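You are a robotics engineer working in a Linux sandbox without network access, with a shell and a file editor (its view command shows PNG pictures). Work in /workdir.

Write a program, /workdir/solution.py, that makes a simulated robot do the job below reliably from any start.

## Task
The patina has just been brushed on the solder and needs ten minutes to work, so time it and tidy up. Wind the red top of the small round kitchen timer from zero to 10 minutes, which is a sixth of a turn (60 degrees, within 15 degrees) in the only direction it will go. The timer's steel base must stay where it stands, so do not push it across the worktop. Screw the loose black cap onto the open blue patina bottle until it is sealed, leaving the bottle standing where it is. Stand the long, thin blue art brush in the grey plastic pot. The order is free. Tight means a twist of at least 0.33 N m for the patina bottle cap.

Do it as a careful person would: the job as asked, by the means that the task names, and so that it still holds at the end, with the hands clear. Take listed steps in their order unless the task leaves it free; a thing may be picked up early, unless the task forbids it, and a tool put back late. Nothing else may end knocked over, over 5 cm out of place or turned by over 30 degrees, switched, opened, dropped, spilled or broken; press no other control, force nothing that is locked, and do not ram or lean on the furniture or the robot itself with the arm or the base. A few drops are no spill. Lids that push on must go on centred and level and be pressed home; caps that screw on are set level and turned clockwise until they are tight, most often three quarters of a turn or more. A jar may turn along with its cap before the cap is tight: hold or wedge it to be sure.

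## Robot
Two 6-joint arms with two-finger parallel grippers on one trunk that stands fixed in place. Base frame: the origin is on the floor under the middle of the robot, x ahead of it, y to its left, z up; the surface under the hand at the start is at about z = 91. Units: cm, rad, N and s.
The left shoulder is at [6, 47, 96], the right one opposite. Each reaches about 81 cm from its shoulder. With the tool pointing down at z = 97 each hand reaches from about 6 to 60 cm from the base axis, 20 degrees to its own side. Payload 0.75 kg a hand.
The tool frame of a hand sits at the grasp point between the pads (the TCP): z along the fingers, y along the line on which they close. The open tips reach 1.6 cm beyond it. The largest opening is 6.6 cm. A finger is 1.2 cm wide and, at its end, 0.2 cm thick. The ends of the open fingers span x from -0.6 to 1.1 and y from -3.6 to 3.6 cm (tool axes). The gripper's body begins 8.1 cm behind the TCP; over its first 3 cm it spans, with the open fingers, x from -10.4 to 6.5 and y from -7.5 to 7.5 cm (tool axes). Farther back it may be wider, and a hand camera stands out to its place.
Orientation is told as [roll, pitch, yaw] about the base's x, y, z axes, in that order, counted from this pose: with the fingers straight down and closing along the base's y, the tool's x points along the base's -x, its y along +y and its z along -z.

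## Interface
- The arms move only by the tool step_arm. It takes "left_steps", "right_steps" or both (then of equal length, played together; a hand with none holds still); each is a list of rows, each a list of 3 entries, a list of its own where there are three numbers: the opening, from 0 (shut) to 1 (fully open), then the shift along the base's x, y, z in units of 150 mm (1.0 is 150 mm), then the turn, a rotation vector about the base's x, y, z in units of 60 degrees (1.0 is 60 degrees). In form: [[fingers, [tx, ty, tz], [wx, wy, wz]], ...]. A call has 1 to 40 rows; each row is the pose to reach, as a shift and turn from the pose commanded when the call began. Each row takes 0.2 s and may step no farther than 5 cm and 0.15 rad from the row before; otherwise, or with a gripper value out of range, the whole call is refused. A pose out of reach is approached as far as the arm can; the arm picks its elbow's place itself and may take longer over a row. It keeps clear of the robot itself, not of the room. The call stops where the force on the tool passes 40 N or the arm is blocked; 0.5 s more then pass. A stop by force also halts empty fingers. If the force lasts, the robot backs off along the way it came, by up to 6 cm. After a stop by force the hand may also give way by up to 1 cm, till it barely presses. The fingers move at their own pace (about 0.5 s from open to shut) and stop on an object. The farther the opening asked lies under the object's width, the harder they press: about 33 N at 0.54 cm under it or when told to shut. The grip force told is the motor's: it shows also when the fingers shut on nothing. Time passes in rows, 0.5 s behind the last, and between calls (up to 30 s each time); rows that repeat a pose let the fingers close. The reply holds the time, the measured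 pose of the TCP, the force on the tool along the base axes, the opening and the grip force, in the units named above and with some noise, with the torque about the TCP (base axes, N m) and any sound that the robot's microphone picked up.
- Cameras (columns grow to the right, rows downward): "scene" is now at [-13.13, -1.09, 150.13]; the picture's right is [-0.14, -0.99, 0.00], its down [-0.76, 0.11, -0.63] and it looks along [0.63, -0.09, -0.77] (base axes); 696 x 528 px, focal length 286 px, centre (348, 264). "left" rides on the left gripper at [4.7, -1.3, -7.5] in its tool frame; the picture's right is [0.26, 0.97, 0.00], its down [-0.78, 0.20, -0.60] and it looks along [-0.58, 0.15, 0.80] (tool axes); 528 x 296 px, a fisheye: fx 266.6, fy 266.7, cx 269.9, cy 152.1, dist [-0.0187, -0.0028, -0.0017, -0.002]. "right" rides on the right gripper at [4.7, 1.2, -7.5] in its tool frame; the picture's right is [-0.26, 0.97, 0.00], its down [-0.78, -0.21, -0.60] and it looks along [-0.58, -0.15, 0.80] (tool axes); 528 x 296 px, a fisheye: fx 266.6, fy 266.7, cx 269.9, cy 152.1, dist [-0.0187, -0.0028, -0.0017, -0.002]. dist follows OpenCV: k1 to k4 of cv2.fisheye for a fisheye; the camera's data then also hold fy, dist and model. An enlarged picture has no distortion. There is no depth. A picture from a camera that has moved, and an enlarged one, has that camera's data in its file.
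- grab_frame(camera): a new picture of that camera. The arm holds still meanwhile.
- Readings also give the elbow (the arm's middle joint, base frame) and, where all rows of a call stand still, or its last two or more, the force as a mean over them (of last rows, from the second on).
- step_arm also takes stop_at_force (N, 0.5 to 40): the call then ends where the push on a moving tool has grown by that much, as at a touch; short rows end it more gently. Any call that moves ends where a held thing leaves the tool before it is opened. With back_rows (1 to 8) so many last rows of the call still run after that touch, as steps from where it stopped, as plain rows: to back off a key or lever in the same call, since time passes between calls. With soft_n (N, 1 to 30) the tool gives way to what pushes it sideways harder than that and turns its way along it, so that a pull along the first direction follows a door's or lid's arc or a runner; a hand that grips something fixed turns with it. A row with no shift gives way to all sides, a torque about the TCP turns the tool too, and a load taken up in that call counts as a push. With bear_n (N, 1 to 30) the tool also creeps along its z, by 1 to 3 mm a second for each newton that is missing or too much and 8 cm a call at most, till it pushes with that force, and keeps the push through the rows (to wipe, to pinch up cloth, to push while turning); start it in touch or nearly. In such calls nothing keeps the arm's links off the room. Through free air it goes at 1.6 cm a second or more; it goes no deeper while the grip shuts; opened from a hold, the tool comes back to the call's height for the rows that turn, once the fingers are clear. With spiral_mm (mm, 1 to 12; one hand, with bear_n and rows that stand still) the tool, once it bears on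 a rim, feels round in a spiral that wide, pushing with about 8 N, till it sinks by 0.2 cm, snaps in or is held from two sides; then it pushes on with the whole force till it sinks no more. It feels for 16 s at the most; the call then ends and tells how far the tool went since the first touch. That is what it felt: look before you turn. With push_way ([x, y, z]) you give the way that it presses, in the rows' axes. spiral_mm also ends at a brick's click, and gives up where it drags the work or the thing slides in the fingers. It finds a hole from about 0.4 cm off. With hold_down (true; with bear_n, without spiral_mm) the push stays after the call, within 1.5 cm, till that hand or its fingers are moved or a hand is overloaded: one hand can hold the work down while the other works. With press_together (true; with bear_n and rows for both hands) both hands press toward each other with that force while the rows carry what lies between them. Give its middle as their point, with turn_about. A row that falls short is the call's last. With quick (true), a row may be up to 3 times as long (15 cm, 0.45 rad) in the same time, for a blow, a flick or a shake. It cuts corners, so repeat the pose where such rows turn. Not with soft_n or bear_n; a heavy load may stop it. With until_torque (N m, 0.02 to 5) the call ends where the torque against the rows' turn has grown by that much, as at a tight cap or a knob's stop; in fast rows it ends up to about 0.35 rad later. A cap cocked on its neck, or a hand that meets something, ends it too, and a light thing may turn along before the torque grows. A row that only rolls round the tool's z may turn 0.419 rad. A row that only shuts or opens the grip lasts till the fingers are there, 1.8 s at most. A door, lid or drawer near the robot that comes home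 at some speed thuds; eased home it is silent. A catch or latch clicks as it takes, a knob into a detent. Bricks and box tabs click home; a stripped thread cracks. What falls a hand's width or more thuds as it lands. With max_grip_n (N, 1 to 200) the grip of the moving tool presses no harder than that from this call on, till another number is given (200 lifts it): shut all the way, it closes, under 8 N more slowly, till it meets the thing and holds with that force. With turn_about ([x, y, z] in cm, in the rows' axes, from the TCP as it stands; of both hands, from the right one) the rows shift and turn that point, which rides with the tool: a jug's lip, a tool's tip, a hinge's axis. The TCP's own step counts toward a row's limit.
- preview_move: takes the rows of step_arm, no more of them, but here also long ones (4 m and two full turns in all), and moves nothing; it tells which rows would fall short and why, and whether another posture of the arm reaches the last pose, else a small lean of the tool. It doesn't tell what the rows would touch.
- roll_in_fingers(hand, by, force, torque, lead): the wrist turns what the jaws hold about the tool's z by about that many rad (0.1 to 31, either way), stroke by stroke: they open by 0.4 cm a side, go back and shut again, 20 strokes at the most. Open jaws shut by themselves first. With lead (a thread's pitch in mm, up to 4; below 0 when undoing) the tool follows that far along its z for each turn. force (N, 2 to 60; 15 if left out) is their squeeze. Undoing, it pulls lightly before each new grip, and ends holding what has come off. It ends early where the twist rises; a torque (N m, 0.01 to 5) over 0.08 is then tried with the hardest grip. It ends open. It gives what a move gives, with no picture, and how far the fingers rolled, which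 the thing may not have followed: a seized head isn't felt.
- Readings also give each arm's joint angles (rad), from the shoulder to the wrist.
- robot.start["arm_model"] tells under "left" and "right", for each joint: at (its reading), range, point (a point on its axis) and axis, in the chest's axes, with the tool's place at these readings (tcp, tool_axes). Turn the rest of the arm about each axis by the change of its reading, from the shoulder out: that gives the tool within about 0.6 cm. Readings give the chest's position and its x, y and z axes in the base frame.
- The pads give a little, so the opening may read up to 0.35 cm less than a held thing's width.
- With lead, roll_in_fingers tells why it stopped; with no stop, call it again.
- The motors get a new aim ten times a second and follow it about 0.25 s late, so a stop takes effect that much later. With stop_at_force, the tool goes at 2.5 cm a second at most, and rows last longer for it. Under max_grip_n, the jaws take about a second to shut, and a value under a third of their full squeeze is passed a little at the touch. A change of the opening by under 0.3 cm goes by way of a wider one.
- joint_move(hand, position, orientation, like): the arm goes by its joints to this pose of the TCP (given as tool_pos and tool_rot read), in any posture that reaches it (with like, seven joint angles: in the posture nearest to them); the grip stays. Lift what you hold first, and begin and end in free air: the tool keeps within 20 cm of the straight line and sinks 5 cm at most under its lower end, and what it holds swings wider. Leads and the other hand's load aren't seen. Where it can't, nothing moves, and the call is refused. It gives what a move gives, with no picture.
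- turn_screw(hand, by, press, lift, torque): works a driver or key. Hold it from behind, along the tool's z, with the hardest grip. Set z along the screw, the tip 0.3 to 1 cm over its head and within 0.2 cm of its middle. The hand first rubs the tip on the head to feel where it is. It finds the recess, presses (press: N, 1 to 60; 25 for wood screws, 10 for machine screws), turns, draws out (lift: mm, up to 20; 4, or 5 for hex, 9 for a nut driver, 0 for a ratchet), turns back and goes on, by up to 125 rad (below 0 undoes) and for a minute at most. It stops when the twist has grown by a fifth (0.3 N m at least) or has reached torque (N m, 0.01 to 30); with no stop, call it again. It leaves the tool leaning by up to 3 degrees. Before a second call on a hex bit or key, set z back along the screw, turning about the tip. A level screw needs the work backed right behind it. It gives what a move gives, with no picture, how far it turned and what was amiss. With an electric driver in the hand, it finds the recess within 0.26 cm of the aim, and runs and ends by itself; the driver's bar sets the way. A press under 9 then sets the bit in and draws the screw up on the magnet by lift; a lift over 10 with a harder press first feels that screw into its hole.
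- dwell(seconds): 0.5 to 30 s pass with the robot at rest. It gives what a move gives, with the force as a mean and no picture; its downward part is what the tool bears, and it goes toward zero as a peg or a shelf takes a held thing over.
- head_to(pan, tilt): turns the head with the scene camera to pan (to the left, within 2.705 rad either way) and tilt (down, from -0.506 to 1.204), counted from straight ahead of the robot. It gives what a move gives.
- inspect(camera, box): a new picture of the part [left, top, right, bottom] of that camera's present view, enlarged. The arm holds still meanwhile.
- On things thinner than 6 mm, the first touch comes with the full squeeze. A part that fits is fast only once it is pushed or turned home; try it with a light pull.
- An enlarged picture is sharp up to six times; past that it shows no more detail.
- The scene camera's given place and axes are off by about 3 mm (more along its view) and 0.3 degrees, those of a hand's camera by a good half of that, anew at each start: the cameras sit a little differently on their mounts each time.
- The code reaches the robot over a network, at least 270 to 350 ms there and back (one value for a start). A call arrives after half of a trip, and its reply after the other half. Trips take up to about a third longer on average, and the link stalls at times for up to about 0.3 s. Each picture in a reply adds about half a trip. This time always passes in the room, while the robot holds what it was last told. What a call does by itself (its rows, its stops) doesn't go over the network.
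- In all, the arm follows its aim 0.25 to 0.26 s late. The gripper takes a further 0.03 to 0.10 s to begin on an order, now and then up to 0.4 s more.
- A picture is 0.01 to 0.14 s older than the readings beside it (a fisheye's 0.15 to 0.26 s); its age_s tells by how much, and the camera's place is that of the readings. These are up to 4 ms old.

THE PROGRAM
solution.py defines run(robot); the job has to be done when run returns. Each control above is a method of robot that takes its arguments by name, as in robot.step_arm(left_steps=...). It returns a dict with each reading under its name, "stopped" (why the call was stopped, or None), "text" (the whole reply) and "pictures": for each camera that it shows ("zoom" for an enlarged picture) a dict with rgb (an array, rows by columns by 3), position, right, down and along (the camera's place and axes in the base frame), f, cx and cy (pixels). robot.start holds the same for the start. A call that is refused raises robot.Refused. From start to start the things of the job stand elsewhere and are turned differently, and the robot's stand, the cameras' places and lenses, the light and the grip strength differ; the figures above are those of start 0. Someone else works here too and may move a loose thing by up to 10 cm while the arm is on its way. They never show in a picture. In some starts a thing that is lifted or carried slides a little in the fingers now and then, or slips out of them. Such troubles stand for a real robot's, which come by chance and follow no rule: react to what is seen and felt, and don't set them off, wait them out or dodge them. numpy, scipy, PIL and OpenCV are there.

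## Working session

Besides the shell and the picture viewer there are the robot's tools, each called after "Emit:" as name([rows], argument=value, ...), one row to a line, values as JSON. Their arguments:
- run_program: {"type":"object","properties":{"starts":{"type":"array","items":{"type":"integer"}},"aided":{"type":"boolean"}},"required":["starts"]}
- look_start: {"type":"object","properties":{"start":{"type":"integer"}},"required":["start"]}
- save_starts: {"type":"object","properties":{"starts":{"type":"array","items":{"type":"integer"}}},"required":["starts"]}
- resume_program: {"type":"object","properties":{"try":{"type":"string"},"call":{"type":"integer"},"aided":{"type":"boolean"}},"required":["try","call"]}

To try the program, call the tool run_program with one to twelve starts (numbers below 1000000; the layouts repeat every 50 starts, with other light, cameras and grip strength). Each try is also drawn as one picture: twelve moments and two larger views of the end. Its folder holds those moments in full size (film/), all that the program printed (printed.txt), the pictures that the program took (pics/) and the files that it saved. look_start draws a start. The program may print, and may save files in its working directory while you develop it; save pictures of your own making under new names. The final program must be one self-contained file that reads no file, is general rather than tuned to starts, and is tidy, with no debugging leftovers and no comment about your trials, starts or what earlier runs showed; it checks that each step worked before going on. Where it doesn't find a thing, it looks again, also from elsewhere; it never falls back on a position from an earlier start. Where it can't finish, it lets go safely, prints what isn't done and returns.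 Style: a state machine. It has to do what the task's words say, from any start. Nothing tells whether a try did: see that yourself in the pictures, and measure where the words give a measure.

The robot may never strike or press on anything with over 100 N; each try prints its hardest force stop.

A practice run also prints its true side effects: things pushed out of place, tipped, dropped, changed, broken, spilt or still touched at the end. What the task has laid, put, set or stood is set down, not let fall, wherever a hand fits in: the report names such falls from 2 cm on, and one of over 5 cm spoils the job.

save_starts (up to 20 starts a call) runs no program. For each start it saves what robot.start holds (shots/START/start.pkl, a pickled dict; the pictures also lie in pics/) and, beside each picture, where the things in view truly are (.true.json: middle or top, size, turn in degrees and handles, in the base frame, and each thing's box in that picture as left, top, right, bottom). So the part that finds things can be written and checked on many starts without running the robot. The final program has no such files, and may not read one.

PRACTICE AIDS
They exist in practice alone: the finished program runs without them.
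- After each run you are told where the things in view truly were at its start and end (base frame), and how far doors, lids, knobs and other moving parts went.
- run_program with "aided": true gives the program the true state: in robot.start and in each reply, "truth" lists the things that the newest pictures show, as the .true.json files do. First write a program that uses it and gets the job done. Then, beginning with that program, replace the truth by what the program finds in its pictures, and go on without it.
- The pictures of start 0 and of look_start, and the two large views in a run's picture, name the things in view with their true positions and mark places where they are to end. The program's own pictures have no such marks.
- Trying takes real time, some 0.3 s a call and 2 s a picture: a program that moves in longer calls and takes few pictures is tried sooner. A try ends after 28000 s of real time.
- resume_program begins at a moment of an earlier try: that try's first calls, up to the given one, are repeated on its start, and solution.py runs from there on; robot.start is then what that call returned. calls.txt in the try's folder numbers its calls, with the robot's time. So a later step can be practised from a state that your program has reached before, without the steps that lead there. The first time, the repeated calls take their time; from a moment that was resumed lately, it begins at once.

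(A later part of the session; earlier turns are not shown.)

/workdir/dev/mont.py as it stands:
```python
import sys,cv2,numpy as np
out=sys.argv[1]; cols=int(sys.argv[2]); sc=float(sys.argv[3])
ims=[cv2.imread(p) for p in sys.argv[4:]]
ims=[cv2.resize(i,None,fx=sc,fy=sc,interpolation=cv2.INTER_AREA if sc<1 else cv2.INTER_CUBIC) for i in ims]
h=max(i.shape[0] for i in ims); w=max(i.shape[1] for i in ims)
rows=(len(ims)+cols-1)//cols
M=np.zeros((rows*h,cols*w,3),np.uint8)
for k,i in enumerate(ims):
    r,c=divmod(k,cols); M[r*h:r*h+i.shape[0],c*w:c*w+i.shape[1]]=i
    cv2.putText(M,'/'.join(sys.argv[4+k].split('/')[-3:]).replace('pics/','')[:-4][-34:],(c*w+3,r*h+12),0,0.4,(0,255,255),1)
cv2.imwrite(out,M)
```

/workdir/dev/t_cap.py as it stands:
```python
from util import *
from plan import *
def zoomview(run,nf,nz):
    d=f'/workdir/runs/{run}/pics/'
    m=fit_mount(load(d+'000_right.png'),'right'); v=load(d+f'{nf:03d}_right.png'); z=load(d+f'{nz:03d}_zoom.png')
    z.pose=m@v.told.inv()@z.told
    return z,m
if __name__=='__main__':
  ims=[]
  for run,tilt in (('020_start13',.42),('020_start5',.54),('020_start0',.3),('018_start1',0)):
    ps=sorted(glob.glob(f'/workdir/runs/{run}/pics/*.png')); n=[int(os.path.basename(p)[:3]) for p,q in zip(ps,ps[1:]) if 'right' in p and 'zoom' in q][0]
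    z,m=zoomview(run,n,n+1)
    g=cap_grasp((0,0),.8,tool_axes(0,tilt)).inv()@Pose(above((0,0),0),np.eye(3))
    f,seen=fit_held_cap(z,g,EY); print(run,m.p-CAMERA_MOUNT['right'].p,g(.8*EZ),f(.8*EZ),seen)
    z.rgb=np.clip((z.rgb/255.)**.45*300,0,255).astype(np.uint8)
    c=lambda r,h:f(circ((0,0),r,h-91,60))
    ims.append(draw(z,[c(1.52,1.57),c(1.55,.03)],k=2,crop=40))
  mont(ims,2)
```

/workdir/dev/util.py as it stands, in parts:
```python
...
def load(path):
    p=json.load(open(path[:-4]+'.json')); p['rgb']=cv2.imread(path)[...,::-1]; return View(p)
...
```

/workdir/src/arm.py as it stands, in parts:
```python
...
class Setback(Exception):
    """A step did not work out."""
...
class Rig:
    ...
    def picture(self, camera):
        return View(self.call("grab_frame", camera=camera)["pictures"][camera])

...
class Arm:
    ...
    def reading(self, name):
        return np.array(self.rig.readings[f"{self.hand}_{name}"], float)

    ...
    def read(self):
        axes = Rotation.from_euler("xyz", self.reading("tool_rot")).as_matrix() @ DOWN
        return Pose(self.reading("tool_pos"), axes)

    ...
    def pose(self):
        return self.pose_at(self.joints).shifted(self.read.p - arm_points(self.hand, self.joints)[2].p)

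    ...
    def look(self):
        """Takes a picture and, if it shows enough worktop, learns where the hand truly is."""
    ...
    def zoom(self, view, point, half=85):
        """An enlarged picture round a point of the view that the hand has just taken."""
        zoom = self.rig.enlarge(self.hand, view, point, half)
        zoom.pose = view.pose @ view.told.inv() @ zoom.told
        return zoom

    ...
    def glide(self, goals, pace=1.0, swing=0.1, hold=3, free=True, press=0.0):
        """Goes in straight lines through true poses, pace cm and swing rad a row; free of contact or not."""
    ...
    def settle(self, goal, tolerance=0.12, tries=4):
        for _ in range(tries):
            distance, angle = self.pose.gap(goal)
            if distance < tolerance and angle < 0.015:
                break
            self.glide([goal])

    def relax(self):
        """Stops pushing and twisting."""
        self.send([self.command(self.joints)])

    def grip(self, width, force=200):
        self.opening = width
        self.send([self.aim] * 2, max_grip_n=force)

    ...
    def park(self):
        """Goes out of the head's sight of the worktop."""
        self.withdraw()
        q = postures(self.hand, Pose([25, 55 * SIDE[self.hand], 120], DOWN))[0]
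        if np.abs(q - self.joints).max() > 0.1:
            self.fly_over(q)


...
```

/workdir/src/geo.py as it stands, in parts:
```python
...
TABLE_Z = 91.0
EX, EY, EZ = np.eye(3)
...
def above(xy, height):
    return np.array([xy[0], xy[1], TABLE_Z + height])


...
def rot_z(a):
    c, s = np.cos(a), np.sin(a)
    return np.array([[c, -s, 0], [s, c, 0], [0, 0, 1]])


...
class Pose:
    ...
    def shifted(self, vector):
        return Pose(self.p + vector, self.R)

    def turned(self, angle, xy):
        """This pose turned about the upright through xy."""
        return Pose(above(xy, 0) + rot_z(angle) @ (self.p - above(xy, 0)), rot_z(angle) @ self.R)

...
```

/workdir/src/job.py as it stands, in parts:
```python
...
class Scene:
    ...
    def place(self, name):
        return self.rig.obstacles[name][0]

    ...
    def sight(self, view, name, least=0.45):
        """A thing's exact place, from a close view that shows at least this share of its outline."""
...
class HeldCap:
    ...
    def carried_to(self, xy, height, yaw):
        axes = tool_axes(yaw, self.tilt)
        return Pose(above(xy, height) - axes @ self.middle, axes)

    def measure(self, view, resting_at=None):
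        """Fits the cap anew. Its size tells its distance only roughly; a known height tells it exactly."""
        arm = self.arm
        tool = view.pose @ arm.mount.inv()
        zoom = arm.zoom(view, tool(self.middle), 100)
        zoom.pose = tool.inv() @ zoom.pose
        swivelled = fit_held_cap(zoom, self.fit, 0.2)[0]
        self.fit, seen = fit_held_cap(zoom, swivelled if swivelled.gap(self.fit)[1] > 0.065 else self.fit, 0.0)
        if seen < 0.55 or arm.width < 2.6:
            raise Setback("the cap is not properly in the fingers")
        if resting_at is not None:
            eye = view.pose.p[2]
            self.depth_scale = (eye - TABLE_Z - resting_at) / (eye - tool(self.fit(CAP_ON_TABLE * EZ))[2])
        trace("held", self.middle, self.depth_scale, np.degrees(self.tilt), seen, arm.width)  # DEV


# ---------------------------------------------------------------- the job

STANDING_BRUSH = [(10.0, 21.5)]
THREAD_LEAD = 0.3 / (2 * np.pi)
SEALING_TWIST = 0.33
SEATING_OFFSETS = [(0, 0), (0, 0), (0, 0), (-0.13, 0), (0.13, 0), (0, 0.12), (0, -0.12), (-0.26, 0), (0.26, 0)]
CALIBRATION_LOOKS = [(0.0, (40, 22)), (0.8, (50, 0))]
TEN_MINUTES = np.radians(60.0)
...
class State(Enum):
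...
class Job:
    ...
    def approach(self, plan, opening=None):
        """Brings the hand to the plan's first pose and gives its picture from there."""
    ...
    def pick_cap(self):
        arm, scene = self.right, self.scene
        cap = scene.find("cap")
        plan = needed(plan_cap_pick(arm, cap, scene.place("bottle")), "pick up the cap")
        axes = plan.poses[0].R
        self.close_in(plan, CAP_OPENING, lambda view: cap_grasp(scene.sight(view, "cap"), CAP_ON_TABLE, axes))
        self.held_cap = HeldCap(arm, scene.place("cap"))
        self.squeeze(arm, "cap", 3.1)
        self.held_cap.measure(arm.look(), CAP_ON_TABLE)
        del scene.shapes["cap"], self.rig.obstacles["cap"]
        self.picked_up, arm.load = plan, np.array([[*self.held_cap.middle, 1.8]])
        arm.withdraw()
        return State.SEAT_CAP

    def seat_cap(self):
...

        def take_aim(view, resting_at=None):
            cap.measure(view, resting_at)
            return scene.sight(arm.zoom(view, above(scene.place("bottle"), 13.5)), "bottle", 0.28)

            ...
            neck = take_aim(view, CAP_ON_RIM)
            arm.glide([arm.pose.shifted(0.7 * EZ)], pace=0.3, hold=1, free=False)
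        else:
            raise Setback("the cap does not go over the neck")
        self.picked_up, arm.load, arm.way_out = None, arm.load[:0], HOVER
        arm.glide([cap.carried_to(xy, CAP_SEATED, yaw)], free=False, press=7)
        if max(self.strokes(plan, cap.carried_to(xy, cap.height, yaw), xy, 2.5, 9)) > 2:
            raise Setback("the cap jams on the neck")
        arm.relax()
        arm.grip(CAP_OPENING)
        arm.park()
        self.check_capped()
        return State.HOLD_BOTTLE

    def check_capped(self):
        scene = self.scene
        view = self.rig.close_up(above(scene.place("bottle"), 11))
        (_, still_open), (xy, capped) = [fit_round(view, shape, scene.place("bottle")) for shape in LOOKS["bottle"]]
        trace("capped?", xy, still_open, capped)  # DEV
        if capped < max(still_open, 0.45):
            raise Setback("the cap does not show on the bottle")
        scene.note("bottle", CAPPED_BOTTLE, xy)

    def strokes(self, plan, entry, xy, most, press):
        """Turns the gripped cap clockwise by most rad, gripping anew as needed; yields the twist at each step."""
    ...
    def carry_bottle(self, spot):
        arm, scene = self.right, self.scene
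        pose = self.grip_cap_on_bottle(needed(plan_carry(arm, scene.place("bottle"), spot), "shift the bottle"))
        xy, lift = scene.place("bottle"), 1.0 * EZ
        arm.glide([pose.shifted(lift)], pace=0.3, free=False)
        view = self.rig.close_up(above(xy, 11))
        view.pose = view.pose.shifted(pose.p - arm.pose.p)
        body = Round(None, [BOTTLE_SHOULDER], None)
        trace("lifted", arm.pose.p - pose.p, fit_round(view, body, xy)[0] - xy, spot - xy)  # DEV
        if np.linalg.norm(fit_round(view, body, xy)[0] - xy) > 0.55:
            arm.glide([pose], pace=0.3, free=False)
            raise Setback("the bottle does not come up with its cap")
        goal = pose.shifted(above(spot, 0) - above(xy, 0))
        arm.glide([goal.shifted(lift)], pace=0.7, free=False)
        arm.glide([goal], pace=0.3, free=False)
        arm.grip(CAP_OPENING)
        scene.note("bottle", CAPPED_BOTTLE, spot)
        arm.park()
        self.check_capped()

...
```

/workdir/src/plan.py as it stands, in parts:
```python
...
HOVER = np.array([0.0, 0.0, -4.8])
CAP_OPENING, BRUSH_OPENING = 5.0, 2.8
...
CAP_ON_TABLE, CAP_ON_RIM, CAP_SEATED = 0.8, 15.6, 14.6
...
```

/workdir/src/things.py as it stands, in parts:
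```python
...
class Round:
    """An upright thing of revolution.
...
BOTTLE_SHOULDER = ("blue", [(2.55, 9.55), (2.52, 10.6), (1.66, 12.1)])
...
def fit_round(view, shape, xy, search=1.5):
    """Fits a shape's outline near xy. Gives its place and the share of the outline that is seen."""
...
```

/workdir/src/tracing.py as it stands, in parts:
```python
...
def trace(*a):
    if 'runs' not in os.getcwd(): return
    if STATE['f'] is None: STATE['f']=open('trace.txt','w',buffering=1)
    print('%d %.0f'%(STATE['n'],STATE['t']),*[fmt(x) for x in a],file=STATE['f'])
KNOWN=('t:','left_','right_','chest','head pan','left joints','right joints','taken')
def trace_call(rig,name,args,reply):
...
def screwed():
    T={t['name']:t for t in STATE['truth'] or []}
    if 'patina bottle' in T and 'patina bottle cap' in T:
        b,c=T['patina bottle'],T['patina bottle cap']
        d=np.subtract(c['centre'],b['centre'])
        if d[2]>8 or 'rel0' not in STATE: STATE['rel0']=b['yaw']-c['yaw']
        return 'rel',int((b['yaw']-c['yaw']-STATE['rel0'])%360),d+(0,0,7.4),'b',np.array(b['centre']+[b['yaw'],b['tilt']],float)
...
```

```bash
cd /workdir && sed -i "s/'right joints','taken')/'right joints','taken','stops so far')/" src/tracing.py && ls runs | tail -32 | tr '\n' ' ' && cat dev/util.py && cat dev/t_cap2.py | head -60 && for r in runs/02[0-6]_start*; do echo $r; grep -E "lowered|over " $r/trace.txt | head -8 | cut -c1-170; done
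```

```text
012_start1 013_start1 014_start1 015_start1 015_start3 015_start4 016_start1 016_start3 016_start4 017_start0 017_start1 018_start1 019_start1 020_start0 020_start13 020_start5 020_start7 021_start5 022_start5 023_start5 024_start5 025_start13 025_start22 025_start34 025_start5 025_start7 026_start12 026_start15 026_start26 026_start3 026_start34 026_start5 import sys,pickle,time,json,glob,os
sys.path.insert(0,'/workdir/src'); sys.path.insert(0,'/workdir/dev')
from things import *
np.set_printoptions(precision=2,suppress=True,linewidth=200,floatmode='fixed',sign=' ')
def load(path):
    p=json.load(open(path[:-4]+'.json')); p['rgb']=cv2.imread(path)[...,::-1]; return View(p)
def circ(xy,r,h,n=72):
    a=np.linspace(0,2*np.pi,n); return np.c_[xy[0]+r*np.cos(a),xy[1]+r*np.sin(a),np.full(n,91+h)]
def draw(v,curves,k=1,col=(0,255,0),crop=None):
    im=cv2.resize(v.rgb[...,::-1],None,fx=k,fy=k,interpolation=cv2.INTER_CUBIC); A=[]
    for c in curves:
        px=(v.project(c)+.5)*k-.5; A.append(px)
        for p in px: cv2.circle(im,tuple(np.round(np.clip(p,-1e4,1e4)*16).astype(int).tolist()),10,col,-1,cv2.LINE_AA,4)
    if crop:
        A=np.concatenate(A); lo=np.maximum(A.min(0)-crop,0).astype(int); hi=(A.max(0)+crop).astype(int); im=im[lo[1]:hi[1],lo[0]:hi[0]]
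    return im
def mont(ims,cols,out='/workdir/pics/m1.png'):
    h=max(i.shape[0] for i in ims); w=max(i.shape[1] for i in ims); rows=(len(ims)+cols-1)//cols
    M=np.zeros((rows*h,cols*w,3),np.uint8)
    for k,i in enumerate(ims):
        if i.ndim==2: i=np.dstack([i]*3)
        r,c=divmod(k,cols); M[r*h:r*h+i.shape[0],c*w:c*w+i.shape[1]]=i
    cv2.imwrite(out,M)
from t_cap import *
for run,tilt in (('025_start7',.534),('025_start13',.42),('025_start22',0),('025_start34',0),('020_start0',.3),('018_start1',0),('025_start5',.538)):
    ps=sorted(glob.glob(f'/workdir/runs/{run}/pics/*.png')); ns=[(int(os.path.basename(p)[:3]),int(os.path.basename(q)[:3])) for p,q in zip(ps,ps[1:]) if 'right' in p and 'zoom' in q]
    if run=='025_start7': ns=ns[1:]
    H=[l.split('held')[1].replace('[','').replace(']','').split() for l in open(f'/workdir/runs/{run}/trace.txt') if ' held [' in l]
    if run.startswith('025'): tilt=np.radians(float(H[0][4]))
    g=cap_grasp((0,0),.8,tool_axes(0,tilt)).inv()@Pose(above((0,0),0),np.eye(3)); out=[]
    for n in ns[:min(9,len(H))]:
        z,m=zoomview(run,*n); f,seen=fit_held_cap(z,g,0); f2,s2=fit_held_cap(z,g,.2)
        out.append('%.2f(%.0f,%.1f)'%(np.linalg.norm(f(.8*EZ)-m.p),np.degrees(rotvec(f2.R@g.R.T)[1]),seen))
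    print(run,'%.2f prior %.2f:'%(tilt,np.linalg.norm(g(.8*EZ)-m.p)),*out)
runs/020_start0
43 55 over [0 0.06 16.11] ((bottle [50.2 -22.7 98.4 -128 0]) (cap [50.1 -22.7 107.1 -75 1]))
44 59 lowered 0.00 [0.01 -0.06 14.65] [-4.1 -2.2 -5.6] ((bottle [50.1 -22.8 98.4 -128 0]) (cap [50.2 -22.8 105.7 -75 0]))
runs/020_start13
44 56 over [0.01 -0.06 16.11] ((bottle [44.2 -6.2 98.4 -170 0]) (cap [44 -6.4 107.4 -78 0]))
45 60 lowered 0.00 [0.16 0.07 15.27] [12.2 13.7 14.9] ((bottle [44.2 -6.2 98.4 -170 0]) (cap [44.1 -6.3 106.6 -78 1]))
48 71 lowered 0.14 [0.24 -0.02 15.29] [8.2 7.1 9.6] ((bottle [44.5 -6.4 98.4 -164 1]) (cap [44.2 -6.4 106.6 -78 1]))
51 82 lowered 0.25 [0.11 -0.03 15.3] [11.6 13.8 14.4] ((bottle [44.9 -6.4 98.4 -165 1]) (cap [44.1 -6.4 106.6 -78 1]))
54 93 lowered 0.37 [0.11 -0.07 15.27] [12.4 12.8 14] ((bottle [45.2 -6.3 98.4 -169 0]) (cap [44 -6.5 106.6 -79 1]))
57 104 lowered 0.20 [0.1 -0.1 15.28] [1.6 0.8 2.1] ((bottle [45.4 -6.3 98.4 -163 0]) (cap [44 -6.5 106.6 -78 1]))
57 104 SETBACK SEAT_CAP the cap does not go over the neck
107 173 over [-0.12 -0.04 16.44] ((bottle [45.4 -6.3 98.4 -163 0]) (cap [45 -6.5 107.8 -80 0]))
runs/020_start5
46 60 over [0.05 -0.04 16.1] ((bottle [49.5 -6.8 98.4 -45 0]) (cap [49.3 -7 107.3 -83 0]))
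47 63 lowered 0.00 [0.03 -0.06 15.38] [5.7 5.6 7.6] ((bottle [49.5 -6.8 98.4 -45 0]) (cap [49.3 -7.1 106.6 -83 1]))
50 74 lowered 0.14 [0.04 -0.1 15.42] [3.9 2.7 5.3] ((bottle [49.6 -7.1 98.4 -46 0]) (cap [49.3 -7.1 106.6 -83 1]))
53 85 lowered 0.25 [0.15 -0.12 15.45] [5.1 4.1 5.9] ((bottle [49.8 -7.3 98.4 -35 1]) (cap [49.4 -7.1 106.6 -83 1]))
56 96 lowered 0.37 [0.15 -0.24 15.47] [6.7 3.6 6.4] ((bottle [49.9 -7.6 98.4 -20 0]) (cap [49.4 -7.3 106.6 -84 1]))
59 107 lowered 0.20 [-0.04 -0.02 15.48] [0.8 0.9 3.8] ((bottle [50 -7.6 98.4 -18 0]) (cap [49.2 -7.1 106.6 -83 1]))
59 107 SETBACK SEAT_CAP the cap does not go over the neck
111 180 over [0.09 -0.02 16.19] ((bottle [50 -7.6 98.4 -18 0]) (cap [49.9 -7.8 107.4 -87 0]))
runs/020_start7
runs/021_start5
runs/022_start5
runs/023_start5
runs/024_start5
runs/025_start13
69 86 over [0.04 0.02 16.28] (rel 0 [-0.1 -0.1 16.5] b [44.2 -6.2 98.4 -170 0])
72 89 lowered 0 [0.09 0.05 15.33] [3.1 3.9 3.2] (rel 0 [-0.1 -0.1 15.6] b [44.2 -6.2 98.4 -170 0])
96 120 over [-0.01 0.02 16.17] (rel 0 [0.1 0.1 16.1] b [44.2 -6.2 98.4 -170 0])
99 123 lowered 0 [-0.02 -0.02 15.65] [7.6 8.8 9.6] (rel 0 [0.1 0.1 15.6] b [44.2 -6.2 98.4 -170 0])
142 175 over [-0.05 -0.09 16.18] (rel 0 [0 -0.1 16.2] b [44.2 -6.2 98.4 -170 0])
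145 178 lowered 0 [-0.13 0.06 14.7] [10.9 13.1 8.3] (rel 0 [0.1 0 14.7] b [44 -6.1 98.4 -170 0])
runs/025_start22
45 54 over [-0.06 -0.01 16.14] (rel 0 [-0.2 -0.1 16.2] b [36.5 -3.8 98.4 -177 0])
48 57 lowered 0 [-0.04 -0.11 15.49] [-9.6 -13.4 -7.3] (rel 0 [-0.1 -0.2 15.6] b [36.5 -3.8 98.4 -177 0])
69 81 over [-0.04 0.01 16.11] (rel 0 [0 0 16.1] b [36.5 -3.8 98.4 -177 0])
72 84 lowered 0 [0.02 0.02 15.41] [2.9 2.9 4.7] (rel 0 [0 0 15.4] b [36.5 -3.8 98.4 -177 0])
96 114 over [-0.08 -0.12 16.11] (rel 0 [0 0 15.8] b [36.5 -3.8 98.4 -177 0])
99 117 lowered 0 [-0.05 -0.03 14.91] [2.6 4 3.3] (rel 0 [-0.1 -0.1 14.7] b [36.7 -3.6 98.4 -177 1])
runs/025_start34
61 75 over [-0.04 0.03 16.09] (rel 0 [-0.1 0 16.3] b [31.5 -38.6 98.4 54 0])
64 78 lowered 0 [0.01 -0.04 14.76] [-0.8 -1.2 -4.2] (rel 0 [0 0 14.9] b [31.5 -38.6 98.4 54 0])
runs/025_start5
108 129 over [0.05 0.02 16.07] (rel 0 [-0.1 -0.1 16.2] b [49.5 -6.8 98.4 -45 0])
111 132 lowered 0 [0.07 0.04 15.47] [10.8 9.4 10] (rel 0 [-0.1 -0.1 15.7] b [49.5 -6.8 98.4 -45 0])
runs/025_start7
124 147 over [0.04 -0.01 16.22] (rel 0 [0 0 16.3] b [30.3 -19.4 98.4 -127 0])
127 150 lowered 0 [0.02 0.02 14.72] [7.8 5.9 6.6] (rel 0 [0 0 14.8] b [30.3 -19.4 98.4 -127 0])
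runs/026_start12
53 62 over [-0 0.08 16.12] (rel 0 [-0.1 0 16.2] b [27.9 -30.4 98.4 -74 0])
56 65 lowered 0 [-0.32 -0.2 15.32] [5.2 2.7 2.7] (rel 0 [0 -0.1 14.9] b [27.9 -30.4 98.4 -74 0])
60 71 over [0.02 0 16.17] (rel 0 [0.3 0 15.4] b [28.1 -30.3 98.4 -74 2])
64 78 lowered 1 [0.25 0.03 15.17] [0.6 -0.2 11.7] (rel 7 [0 0 14.6] b [28.4 -30.3 98.4 -67 0])
69 86 over [0.04 0.02 16.12] (rel 7 [-0.4 -0.3 14.7] b [29.4 -29.8 98.9 -67 4])
73 93 lowered 2 [-0.27 -0.19 15.83] [-4.3 -1.5 9.5] (rel 7 [-0.4 -0.3 14.6] b [29.3 -29.9 98.5 -66 4])
77 99 over [-0.12 -0.07 16.04] (rel 7 [-0.2 -0.1 14.6] b [29.8 -29.8 98.9 -66 2])
81 105 lowered 3 [-0.25 -0.17 15.6] [-1.8 1.1 9.6] (rel 7 [-0.2 -0.1 14.7] b [29.8 -29.8 98.4 -66 1])
runs/026_start15
52 69 over [0.09 0.02 15.89] (rel 0 [0 0 15.9] b [48.8 -7.2 98.4 137 0])
56 75 lowered 0 [-0.02 -0.1 14.55] [0.2 -1.2 -0.1] (rel 357 [0 -0.1 14.7] b [48.7 -7.3 98.4 134 0])
runs/026_start26
43 50 over [-0.02 -0.03 16.13] (rel 0 [-0.1 -0.1 16] b [45.5 -34.8 98.4 163 0])
46 53 lowered 0 [-0.2 -0.09 14.99] [6.8 1.5 2.3] (rel 1 [-0.1 0 14.7] b [45.5 -34.9 98.4 164 0])
runs/026_start3
48 60 over [0.04 0.02 16.13] (rel 0 [0 0 16.1] b [31.5 -25.5 98.4 130 0])
52 66 lowered 0 [-0.4 -0.22 15.16] [-1 -0.4 -0.5] (rel 358 [0 0 14.6] b [31.4 -25.6 98.4 128 0])
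57 74 over [0.02 -0.01 16.11] (rel 359 [-0.1 0 14.6] b [32 -25.4 98.9 128 0])
61 81 lowered 1 [0.18 0.09 15.39] [2.5 2.1 14.6] (rel 0 [-0.1 0 14.6] b [32 -25.3 98.4 130 0])
68 93 over [0.1 -0.05 16.06] (rel 0 [-0.2 -0.1 14.6] b [32.8 -25 98.9 130 2])
72 100 lowered 2 [-0.18 -0.14 15.64] [-2.8 -2 7.5] (rel 3 [-0.3 -0.2 14.6] b [32.7 -25 98.5 133 3])
79 112 over [-0.13 -0.02 16.08] (rel 2 [1.3 1.1 14.4] b [31.5 -26.1 99 133 14])
83 118 lowered 3 [0.02 -0.18 15.67] [9.5 5.5 19.2] (rel 11 [1.3 1.2 14.4] b [31.7 -26.3 98.6 142 14])
runs/026_start34
43 54 over [0.03 0.02 16.15] (rel 0 [0 0 16.3] b [31.5 -38.6 98.4 54 0])
46 58 lowered 0 [-0.3 0.01 15.09] [-2.7 -0.3 -7.2] (rel 0 [-0.1 0 14.9] b [31.5 -38.6 98.4 54 0])
53 70 over [-0.04 0.01 16.3] (rel 0 [0.3 0.1 15.6] b [31.6 -38.6 98.4 54 0])
57 77 lowered 1 [-0.05 0.1 15.41] [3.7 0.9 15.3] (rel 0 [0.2 0.1 14.7] b [31.8 -38.5 98.4 53 2])
62 85 over [-0 0.01 16.13] (rel 0 [-0.4 -0.1 14.7] b [33 -38.3 99 53 3])
66 92 lowered 2 [-0.12 0.07 15.66] [-4 -1.2 8.7] (rel 6 [-0.2 -0.1 14.7] b [32.9 -38.2 98.4 59 2])
73 105 over [-0.08 -0.01 16.02] (rel 7 [1.4 0.5 14.5] b [31.9 -38.7 98.8 60 12])
77 112 lowered 3 [-0.37 -0.15 15.77] [-5.8 -2.6 13.4] (rel 8 [1.3 0.4 14.5] b [31.8 -38.8 98.6 61 11])
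runs/026_start5
51 67 over [-0.01 0.05 15.77] (rel 0 [-0.2 -0.1 15.9] b [49.5 -6.8 98.4 -45 0])
55 73 lowered 0 [-0.06 -0.21 15.45] [-0.6 -1.6 3.7] (rel 0 [-0.1 -0.1 15.6] b [49.4 -7 98.4 -51 0])
62 85 over [-0.02 0.03 15.88] (rel 0 [0.1 0.1 15.9] b [49.4 -7 98.4 -51 0])
66 92 lowered 1 [-0.09 -0.1 15.64] [-9.7 -8.2 -1.8] (rel 0 [0 0 15.6] b [49.4 -7 98.4 -52 0])
73 104 over [-0.03 0.05 16] (rel 0 [0 0 16] b [49.4 -7 98.4 -52 0])
76 107 lowered 2 [0.12 0.15 14.85] [9.4 9.8 6.1] (rel 0 [0 0.1 14.9] b [49.5 -7 98.4 -52 0])grep: runs/021_start5/trace.txt: No such file or directory
grep: runs/022_start5/trace.txt: No such file or directory
grep: runs/023_start5/trace.txt: No such file or directory
grep: runs/024_start5/trace.txt: No such file or directory
```

```bash
cd /workdir && for r in 026_start3 026_start12 026_start5 026_start34; do ls runs/$r/pics | grep png | tr '\n' ' ' | cut -c1-900; echo; done; grep -n -E "held|lowered|over " runs/026_start3/trace.txt | head -8 | cut -c1-140; sed -n 40,60p runs/026_start3/calls.txt | cut -c1-80
```

```text
000_left.png 000_right.png 000_scene.png 009_scene.png 010_zoom.png 011_zoom.png 012_zoom.png 013_zoom.png 014_zoom.png 015_zoom.png 016_zoom.png 017_zoom.png 018_zoom.png 020_zoom.png 023_right.png 024_scene.png 026_right.png 029_right.png 032_right.png 034_zoom.png 036_right.png 037_zoom.png 041_right.png 042_scene.png 044_right.png 045_zoom.png 046_zoom.png 049_right.png 050_zoom.png 051_zoom.png 060_right.png 061_zoom.png 062_zoom.png 063_zoom.png 072_right.png 073_zoom.png 074_zoom.png 075_zoom.png 086_right.png 087_zoom.png 088_zoom.png 089_zoom.png 099_right.png 100_zoom.png 101_zoom.png 102_zoom.png 107_scene.png 108_zoom.png 115_scene.png 116_zoom.png 117_zoom.png 118_zoom.png 119_zoom.png 120_zoom.png 121_zoom.png 122_zoom.png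 123_zoom.png 124_zoom.png 128_right.png 129_scene.png 131_right.png 136_right.png 140_zoom.png 147_zoom.png 150_left.png 152_left.png 157_left.png 158_sc

000_left.png 000_right.png 000_scene.png 006_scene.png 007_zoom.png 008_zoom.png 009_zoom.png 010_zoom.png 011_zoom.png 012_zoom.png 013_zoom.png 014_zoom.png 015_zoom.png 017_zoom.png 018_zoom.png 019_zoom.png 021_right.png 022_zoom.png 026_right.png 027_scene.png 028_zoom.png 029_zoom.png 031_right.png 034_right.png 037_right.png 039_zoom.png 041_right.png 042_zoom.png 046_right.png 047_scene.png 049_right.png 050_zoom.png 051_zoom.png 054_right.png 055_zoom.png 056_zoom.png 064_right.png 065_zoom.png 066_zoom.png 067_zoom.png 074_right.png 075_zoom.png 076_zoom.png 077_zoom.png 085_right.png 086_zoom.png 087_zoom.png 089_zoom.png 095_right.png 096_zoom.png 097_zoom.png 098_zoom.png 108_right.png 109_zoom.png 110_zoom.png 111_zoom.png 117_right.png 118_zoom.png 119_zoom.png 120_zoom.png 125_scene.png 126_zoom.png 133_scene.png 134_zoom.png 135_zoom.png 136_zoom.png 137_zoom.png 138_zoo

000_left.png 000_right.png 000_scene.png 007_scene.png 008_zoom.png 009_zoom.png 010_zoom.png 011_zoom.png 012_zoom.png 013_zoom.png 014_zoom.png 015_zoom.png 016_zoom.png 018_zoom.png 023_right.png 024_scene.png 026_right.png 029_right.png 035_right.png 036_zoom.png 039_right.png 040_zoom.png 045_right.png 046_scene.png 048_right.png 049_zoom.png 050_zoom.png 053_right.png 054_zoom.png 055_zoom.png 064_right.png 065_zoom.png 066_zoom.png 068_zoom.png 078_right.png 079_zoom.png 080_zoom.png 082_zoom.png 091_right.png 092_zoom.png 125_zoom.png 127_left.png 129_left.png 136_left.png 137_scene.png 138_zoom.png 139_zoom.png 141_left.png 142_zoom.png 148_zoom.png 150_right.png 151_scene.png 152_zoom.png 153_zoom.png 155_right.png 157_right.png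 202_scene.png 203_zoom.png 204_zoom.png 205_zoom.png 206_zoom.png 207_zoom.png 208_zoom.png 209_zoom.png 210_zoom.png 211_zoom.png 214_left.png 215_sce

000_left.png 000_right.png 000_scene.png 006_scene.png 007_zoom.png 008_zoom.png 009_zoom.png 010_zoom.png 011_zoom.png 012_zoom.png 013_zoom.png 014_zoom.png 016_zoom.png 017_zoom.png 020_right.png 022_scene.png 024_right.png 027_right.png 031_right.png 032_zoom.png 034_right.png 035_zoom.png 039_right.png 040_scene.png 042_right.png 043_zoom.png 044_zoom.png 047_right.png 048_zoom.png 049_zoom.png 053_right.png 054_zoom.png 055_zoom.png 056_zoom.png 067_right.png 068_zoom.png 069_zoom.png 070_zoom.png 078_right.png 079_zoom.png 080_zoom.png 082_zoom.png 093_right.png 094_zoom.png 095_zoom.png 096_zoom.png 106_right.png 107_zoom.png 108_zoom.png 109_zoom.png 114_scene.png 115_zoom.png 116_right.png 117_zoom.png 119_right.png 120_scene.png 122_right.png 123_zoom.png 124_zoom.png 126_right.png 128_zoom.png 129_zoom.png 134_scene.png 135_zoom.png 136_right.png 137_zoom.png 139_right.png 14

22:29 33 held [0.23 0.01 1.06] 1.00 0.02 0.92 2.94
26:32 36 held [0.21 0 1.07] 1.00 0.02 0.94 2.94
32:39 46 held [0.23 0 1.08] 1.00 0.02 0.98 2.94
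36:43 50 held [0.23 0.01 1.06] 1.00 0.02 0.96 2.94
42:48 60 over [0.04 0.02 16.13] (rel 0 [0 0 16.1] b [31.5 -25.5 98.4 130 0])
46:52 66 held [0.62 0.11 0.59] 1.00 0.02 0.84 2.94
47:52 66 lowered 0 [-0.4 -0.22 15.16] [-1 -0.4 -0.5] (rel 358 [0 0 14.6] b [31.4 -25.6 98.4 128 0])
48:53 66 held [0.84 0.17 0.15] 0.95 0.02 0.84 2.94
40 47.8 s inspect
41 50.3 s step_arm
42 50.6 s grab_frame
43 51.4 s inspect
44 52.0 s inspect
45 54.2 s step_arm
46 56.0 s step_arm
47 58.0 s step_arm
48 59.8 s step_arm
49 63.1 s step_arm
50 66.4 s step_arm
51 66.7 s grab_frame
52 67.5 s inspect
53 68.0 s inspect
54 68.5 s inspect
55 70.6 s step_arm
56 72.5 s step_arm
57 74.3 s step_arm
58 77.6 s step_arm
59 81.2 s step_arm
60 81.5 s grab_frame
```

```bash
cd /workdir && R=runs; python3 dev/mont.py pics/m1.png 4 0.6 $R/026_start3/pics/050_zoom.png $R/026_start3/pics/061_zoom.png $R/026_start12/pics/065_zoom.png $R/026_start34/pics/054_zoom.png $R/026_start5/pics/054_zoom.png $R/026_start5/pics/065_zoom.png $R/026_start5/pics/079_zoom.png $R/026_start5/pics/092_zoom.png; python3 -c "
import cv2;print(cv2.imread('/workdir/pics/m1.png').shape)"
```

```text
(634, 1268, 3)
```

View /workdir/pics/m1.png

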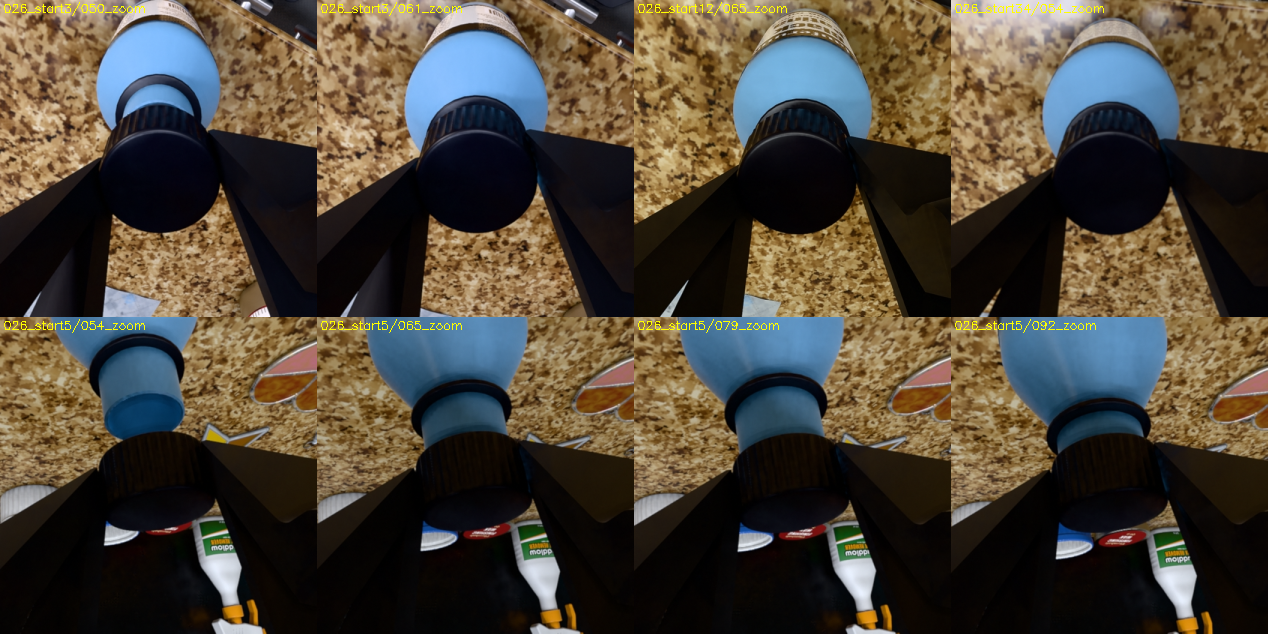

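```bash
cd /workdir && for r in 026_start5 025_start5 026_start15 025_start13 025_start22; do echo $r; grep -E " held \[|lowered|over " runs/$r/trace.txt | head -16 | cut -c1-110; done; cat dev/t_cap.py | head -30
```

```text
026_start5
31 37 held [-0.12 0.01 1.47] 1.01 30.67 0.84 2.89
34 41 held [-0.23 -0.01 1.66] 1.01 30.67 1.00 2.89
42 53 held [-0.18 0 1.55] 1.01 36.68 1.00 2.88
46 57 held [-0.2 0.01 1.56] 1.01 36.68 0.98 2.88
51 67 over [-0.01 0.05 15.77] (rel 0 [-0.2 -0.1 15.9] b [49.5 -6.8 98.4 -45 0])
55 73 held [-0.16 0.01 1.53] 1.01 36.68 1.00 2.88
55 73 lowered 0 [-0.06 -0.21 15.45] [-0.6 -1.6 3.7] (rel 0 [-0.1 -0.1 15.6] b [49.4 -7 98.4 -51 0])
56 73 held [0.02 0.06 1.19] 0.97 36.68 1.00 2.88
62 85 over [-0.02 0.03 15.88] (rel 0 [0.1 0.1 15.9] b [49.4 -7 98.4 -51 0])
66 92 held [0.03 0.04 1.2] 0.97 36.68 0.98 2.91
66 92 lowered 1 [-0.09 -0.1 15.64] [-9.7 -8.2 -1.8] (rel 0 [0 0 15.6] b [49.4 -7 98.4 -52 0])
67 92 held [-0.01 0.03 1.27] 0.98 36.68 0.98 2.91
73 104 over [-0.03 0.05 16] (rel 0 [0 0 16] b [49.4 -7 98.4 -52 0])
76 107 held [-0.03 0.04 1.3] 0.98 36.68 1.00 2.91
76 107 lowered 2 [0.12 0.15 14.85] [9.4 9.8 6.1] (rel 0 [0 0.1 14.9] b [49.5 -7 98.4 -52 0])
025_start5
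30 36 held [0.18 0.01 1.36] 1.00 30.82 0.74 2.91
33 39 held [0.13 -0 1.48] 1.00 30.82 0.83 2.91
41 51 held [0.13 0 1.46] 1.00 30.82 0.69 2.92
45 55 held [0.12 -0 1.48] 1.00 30.82 0.73 2.92
54 64 held [0.16 -0.02 1.78] 1.00 30.82 0.81 2.91
61 74 held [0.26 -0.01 1.72] 1.00 30.82 0.73 2.91
65 78 held [0.23 -0.01 1.69] 1.00 30.82 0.74 2.91
74 87 held [0.18 -0.02 1.81] 1.00 30.82 0.83 2.91
81 96 held [0.26 -0.01 1.73] 1.00 30.82 0.72 2.91
85 100 held [0.27 -0.01 1.75] 1.00 30.82 0.76 2.91
94 109 held [0.3 -0.02 2.11] 1.00 30.82 0.81 2.91
101 119 held [0.43 -0.03 1.96] 1.00 30.82 0.69 2.91
105 123 held [0.4 -0.02 1.95] 1.00 30.82 0.69 2.91
108 129 over [0.05 0.02 16.07] (rel 0 [-0.1 -0.1 16.2] b [49.5 -6.8 98.4 -45 0])
111 132 held [0.42 -0.02 1.96] 1.00 30.82 0.71 2.91
111 132 lowered 0 [0.07 0.04 15.47] [10.8 9.4 10] (rel 0 [-0.1 -0.1 15.7] b [49.5 -6.8 98.4 -45 0])
026_start15
32 38 held [0.23 0.02 1.31] 1.00 24.22 0.98 2.93
35 42 held [0.2 0.03 1.33] 1.00 24.22 1.00 2.93
43 55 held [0.57 0.04 1.22] 1.00 24.22 0.98 2.92
47 59 held [0.56 0.04 1.23] 1.00 24.22 0.98 2.92
52 69 over [0.09 0.02 15.89] (rel 0 [0 0 15.9] b [48.8 -7.2 98.4 137 0])
56 75 held [0.57 0.03 1.3] 1.00 24.22 0.98 2.92
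56 75 lowered 0 [-0.02 -0.1 14.55] [0.2 -1.2 -0.1] (rel 357 [0 -0.1 14.7] b [48.7 -7.3 98.4 134 0])
025_start13
31 37 held [0.17 -0.01 1.34] 0.99 23.98 0.78 2.95
34 40 held [0.13 -0.03 1.4] 0.99 23.98 0.82 2.95
41 52 held [0.15 -0.02 1.42] 0.99 23.98 0.79 2.95
45 56 held [0.14 -0.02 1.39] 0.99 23.98 0.80 2.95
54 65 held [0.07 -0.04 1.5] 0.99 23.98 0.79 2.95
60 73 held [0.15 -0.02 1.43] 0.99 23.98 0.79 2.95
64 77 held [0.17 -0.02 1.42] 0.99 23.98 0.79 2.95
69 86 over [0.04 0.02 16.28] (rel 0 [-0.1 -0.1 16.5] b [44.2 -6.2 98.4 -170 0])
72 89 held [0.15 -0.01 1.43] 0.99 23.98 0.84 2.95
72 89 lowered 0 [0.09 0.05 15.33] [3.1 3.9 3.2] (rel 0 [-0.1 -0.1 15.6] b [44.2 -6.2 98.4 -170 0])
73 89 held [0.35 0.04 1.04] 0.95 23.98 0.81 2.95
81 98 held [0.28 0.01 1.14] 0.95 23.98 0.79 2.95
87 106 held [0.36 0.02 1.05] 0.95 23.98 0.81 2.95
91 110 held [0.37 0.04 1.03] 0.95 23.98 0.80 2.95
96 120 over [-0.01 0.02 16.17] (rel 0 [0.1 0.1 16.1] b [44.2 -6.2 98.4 -170 0])
99 123 held [0.38 0.04 1.04] 0.95 23.98 0.83 2.95
025_start22
28 31 held [0.27 -0.03 1.08] 1.00 16.87 0.81 2.92
31 34 held [0.24 -0.03 1.12] 1.00 16.87 0.82 2.92
38 44 held [0.23 -0.03 1.11] 1.00 16.87 0.81 2.92
42 49 held [0.25 -0.04 1.09] 1.00 16.87 0.82 2.92
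45 54 over [-0.06 -0.01 16.14] (rel 0 [-0.2 -0.1 16.2] b [36.5 -3.8 98.4 -177 0])
48 57 held [0.26 -0.03 1.13] 1.00 16.87 0.82 2.92
48 57 lowered 0 [-0.04 -0.11 15.49] [-9.6 -13.4 -7.3] (rel 0 [-0.1 -0.2 15.6] b [36.5 -3.8 98.4 -177 0])
49 57 held [0.31 -0 0.99] 0.98 16.87 0.80 2.92
57 66 held [0.35 -0.01 0.95] 0.98 16.87 1.00 2.92
63 74 held [0.35 -0.01 0.98] 0.98 16.87 0.80 2.92
67 78 held [0.34 -0 0.94] 0.98 16.87 0.81 2.92
69 81 over [-0.04 0.01 16.11] (rel 0 [0 0 16.1] b [36.5 -3.8 98.4 -177 0])
72 84 held [0.36 -0 0.99] 0.98 16.87 0.84 2.92
72 84 lowered 0 [0.02 0.02 15.41] [2.9 2.9 4.7] (rel 0 [0 0 15.4] b [36.5 -3.8 98.4 -177 0])
73 84 held [0.5 0.03 0.75] 0.95 16.87 0.82 2.92
81 93 held [0.5 0.01 0.71] 0.95 16.87 0.96 2.90
from util import *
from plan import *
def zoomview(run,nf,nz):
    d=f'/workdir/runs/{run}/pics/'
    m=fit_mount(load(d+'000_right.png'),'right'); v=load(d+f'{nf:03d}_right.png'); z=load(d+f'{nz:03d}_zoom.png')
    z.pose=m@v.told.inv()@z.told
    return z,m
if __name__=='__main__':
  ims=[]
  for run,tilt in (('020_start13',.42),('020_start5',.54),('020_start0',.3),('018_start1',0)):
    ps=sorted(glob.glob(f'/workdir/runs/{run}/pics/*.png')); n=[int(os.path.basename(p)[:3]) for p,q in zip(ps,ps[1:]) if 'right' in p and 'zoom' in q][0]
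    z,m=zoomview(run,n,n+1)
    g=cap_grasp((0,0),.8,tool_axes(0,tilt)).inv()@Pose(above((0,0),0),np.eye(3))
    f,seen=fit_held_cap(z,g,EY); print(run,m.p-CAMERA_MOUNT['right'].p,g(.8*EZ),f(.8*EZ),seen)
    z.rgb=np.clip((z.rgb/255.)**.45*300,0,255).astype(np.uint8)
    c=lambda r,h:f(circ((0,0),r,h-91,60))
    ims.append(draw(z,[c(1.52,1.57),c(1.55,.03)],k=2,crop=40))
  mont(ims,2)
```

```bash
cd /workdir && python3 - <<'E'
import re
p='src/job.py'; s=open(p).read()
s=s.replace('''    def measure(self, view, resting_at=None):
        """Fits the cap anew. Its size tells its distance only roughly; a known height tells it exactly."""
''','''    def measure(self, view):
''')
s=s.replace('''        if resting_at is not None:
            eye = view.pose.p[2]
            self.depth_scale = (eye - TABLE_Z - resting_at) / (eye - tool(self.fit(CAP_ON_TABLE * EZ))[2])
        trace("held", self.middle, self.depth_scale, np.degrees(self.tilt), seen, arm.width)  # DEV
''','''        trace("held", self.middle, self.depth_scale, np.degrees(self.tilt), seen, arm.width)  # DEV

    def rests_at(self, height):
        """The cap's size in a picture tells its distance only roughly; a known height tells it better."""
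        eye = (self.arm.pose @ self.arm.mount).p[2] - TABLE_Z
        self.depth_scale = np.clip(self.depth_scale * (eye - height) / (eye - self.height), 0.96, 1.04)
''')
s=s.replace('''        self.held_cap.measure(arm.look(), CAP_ON_TABLE)
''','''        self.held_cap.measure(arm.look())
        self.held_cap.rests_at(CAP_ON_TABLE)
''')
a=s.index('        def take_aim(view, resting_at=None):'); b=s.index('        arm.relax()\n        arm.grip(CAP_OPENING)\n        arm.park()\n        self.check_capped()\n        return State.HOLD_BOTTLE')
s=s[:a]+'''        def take_aim(view):
            cap.measure(view)
            return scene.sight(arm.zoom(view, above(scene.place("bottle"), 13.5)), "bottle", 0.28)

        neck = take_aim(self.approach(plan))
        arm.way_out = 0.6 * HOVER
        arm.glide([cap.carried_to(neck, CAP_ON_RIM + 1.5, yaw)])
        for ahead, aside in SEATING_OFFSETS:
            xy = take_aim(arm.look()) + (rot_z(yaw) @ (ahead, aside, 0))[:2]
            arm.settle(cap.carried_to(xy, CAP_ON_RIM + 0.5, yaw), 0.08)
            trace("over", arm.pose(cap.middle) - above(scene.place("bottle"), 0), screwed())  # DEV
            pick, self.picked_up = self.picked_up, None
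            seated = cap.carried_to(xy, CAP_SEATED + 0.1, yaw)
            arm.glide([seated], pace=0.2, free=False)
            if cap.height > CAP_SEATED + 0.3:
                arm.glide([seated.turned(min(plan.back, 0.2), xy), seated], swing=0.05, free=False, press=3)
            arm.look()
            trace("lowered", arm.pose(cap.middle) - above(scene.place("bottle"), 0), arm.reading("ft_force"), screwed())  # DEV
            if cap.height < CAP_SEATED + 0.55:
                break
            cap.rests_at(CAP_ON_RIM - 0.05)
            down = arm.pose
            if self.lift_by_cap():
                arm.glide([down], pace=0.3, free=False)
                break
            self.picked_up = pick
        else:
            raise Setback("the cap does not go over the neck")
        arm.load, arm.way_out = arm.load[:0], HOVER
        arm.glide([cap.carried_to(xy, CAP_SEATED, yaw)], free=False, press=7)
        if np.median(list(self.strokes(plan, cap.carried_to(xy, cap.height, yaw), xy, 2.5, 9))) > 2 * SEALING_TWIST:
            raise Setback("the cap jams on the neck")
'''+s[b:]
s=s.replace('''    def check_capped(self):
''','''    def lift_by_cap(self):
        """Raises the gripped cap a little; tells whether the bottle kept its place in the hand's picture."""
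        arm, body = self.right, Round(None, [BOTTLE_SHOULDER], None)
        before = arm.look()
        xy = fit_round(before, body, self.scene.place("bottle"))[0]
        arm.glide([arm.pose.shifted(SMALL_LIFT)], pace=0.3, free=False)
        after = arm.look()
        if_stayed = fit_round(after, body, xy)[0]
        after.pose = before.pose
        if_came = fit_round(after, body, xy)[0]
        trace("lifted", if_stayed - xy, if_came - xy, screwed())  # DEV
        return np.linalg.norm(if_came - xy) < np.linalg.norm(if_stayed - xy)

    def check_capped(self):
''')
a=s.index('        xy, lift = scene.place("bottle"), 1.0 * EZ'); b=s.index('        arm.glide([goal], pace=0.3, free=False)\n        arm.grip(CAP_OPENING)')
s=s[:a]+'''        if not self.lift_by_cap():
            arm.glide([pose], pace=0.3, free=False)
            raise Setback("the bottle does not come up with its cap")
        goal = pose.shifted(above(spot, 0) - above(scene.place("bottle"), 0))
        arm.glide([goal.shifted(SMALL_LIFT)], pace=0.7, free=False)
'''+s[b:]
s=s.replace('''SEALING_TWIST = 0.33
''','''SEALING_TWIST = 0.33
SMALL_LIFT = 1.1 * EZ
''')
open(p,'w').write(s)
E
grep -n -E "STATE|SETBACK|   brush|plan pick up the brush|survey" runs/026_start12/trace.txt | sed -n 1,60p | grep -A8 -m1 PICK_BRUSH | cut -c1-220; ls runs/026_start12/pics | grep left.png | tr '\n' ' '
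```

```text
321:239 334 STATE PICK_BRUSH
322:239 334 plan pick up the brush left 1.53 [0.34 0.66 0.91 -0.09 1.2 0.38] tilt 0.40 {cost:1.53 distance:13.50}
329:245 350    brush ([-0.11 30.13 0] -0.04) 8.00
330:245 350 SETBACK PICK_BRUSH the brush is not where it was
331:245 350 STATE LET_GO
335:247 355 STATE SURVEY
340:257 355 survey {timer:[28.19 -12.97] pot:[28.57 24.5] bottle:[40.72 -36.21]} True ([62.88 28.36 91.45] [1 -0.02 0])
341:257 355 STATE PICK_BRUSH
342:257 355 plan pick up the brush left 1.49 [0.34 0.66 0.92 -0.1 1.21 0.38] tilt 0.40 {cost:1.49 distance:13.50}
000_left.png 165_left.png 168_left.png 170_left.png 173_left.png 274_left.png 277_left.png 291_left.png 294_left.png 308_left.png 311_left.png 325_left.png 328_left.png 342_left.png 345_left.png 
```

```bash
cd /workdir && R=runs; grep -E "   brush|in pot|survey" runs/026_start26/trace.txt | cut -c1-200 | head -14; ls runs/026_start26/pics | grep png | tr '\n' ' ' | sed 's/.png//g' | cut -c400-1800;  python3 dev/mont.py pics/m1.png 2 1 $R/026_start12/pics/274_left.png $R/026_start12/pics/277_left.png
```

```text
15 6    in pot 0.01
15 6 survey {timer:[39.66 -17] pot:[36.85 17.5] bottle:[46.03 -35.39] cap:[37.39 -35.54]} False ([63.71 28.16 91.45] [1 -0.02 0])
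133 183    in pot 0.01
133 183 survey {timer:[39.66 -16.99] pot:[36.85 17.5] bottle:[34.06 -23.55]} True ([63.7 28.17 91.45] [1 -0.02 0])
160 218    in pot 0.01
160 218 survey {timer:[39.66 -17] pot:[36.85 17.5] bottle:[46.03 -35.52]} True ([63.7 28.16 91.45] [1 -0.02 0])
166 234    brush ([-4.45 30.19 0] -0.04) 6.40
178 239    in pot 0.02
178 239 survey {timer:[39.66 -17] pot:[36.85 17.5] bottle:[46.03 -35.52]} True ([57.99 26.89 91.45] [1 -0.04 0])
183 250    brush ([0 -0.01 0] -0.01) 6.40
185 253    brush ([-0.02 0.01 0] -0.00) 6.60
216 290    in pot 0.36
216 290 survey {timer:[39.66 -17] pot:[36.9 17.52] bottle:[46.03 -35.52]} True None
249 325    in pot 0.36
_left 106_scene 108_left 109_zoom 115_zoom 117_right 118_scene 119_right 121_right 148_scene 149_zoom 150_zoom 151_zoom 152_zoom 153_zoom 154_zoom 155_zoom 156_zoom 157_zoom 159_right 160_scene 161_right 163_right 168_zoom 176_zoom 177_scene 178_zoom 179_zoom 180_zoom 181_zoom 182_zoom 183_zoom 184_zoom 185_zoom 186_zoom 190_left 191_scene 193_left 196_scene 197_zoom 198_zoom 199_zoom 200_zoom 201_zoom 202_zoom 203_zoom 204_zoom 205_zoom 207_left 208_scene 210_left 212_left 220_left 221_scene 223_left 224_zoom 225_zoom 228_zoom 236_scene 237_zoom 238_zoom 239_zoom 240_zoom 241_zoom 242_zoom 243_zoom 244_zoom 245_zoom 247_left 249_left 252_left 255_left 257_left 261_right 264_right 266_right 269_right 271_scene 272_zoom 273_zoom 274_zoom 275_zoom 276_zoom 277_zoom 278_zoom 279_zoom 280_zoom 283_left 285_left 288_left 290_left 293_left 297_right 300_right 302_right 304_right 307_scene 308_zoom 309_zoom 310_zoom 311_zoom 312_zoom 313_zoom 314_zoom 315_zoom 316_zoom 318_left 320_left 323_left 325_left 327_left 332_right 335_right 337_right 339_right 341_scene 342_zoom 343_zoom 344_zoom 345_zoom 346_zoom 347_zoom 348_zoom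 349_zoom 350_zoom 352_left 354_left 357_left 359_left 361_left 366_right 369_right 371_right 373_right 375_scene 376_zoom 377_zoom 378_zoom 379_zoom 380_zoom 381_zoom 382_zoom 383_zoom 384_zoom 385_zoom 388_right 389_scene 391_right 395_right 406_zoom 407_scene 408_
```

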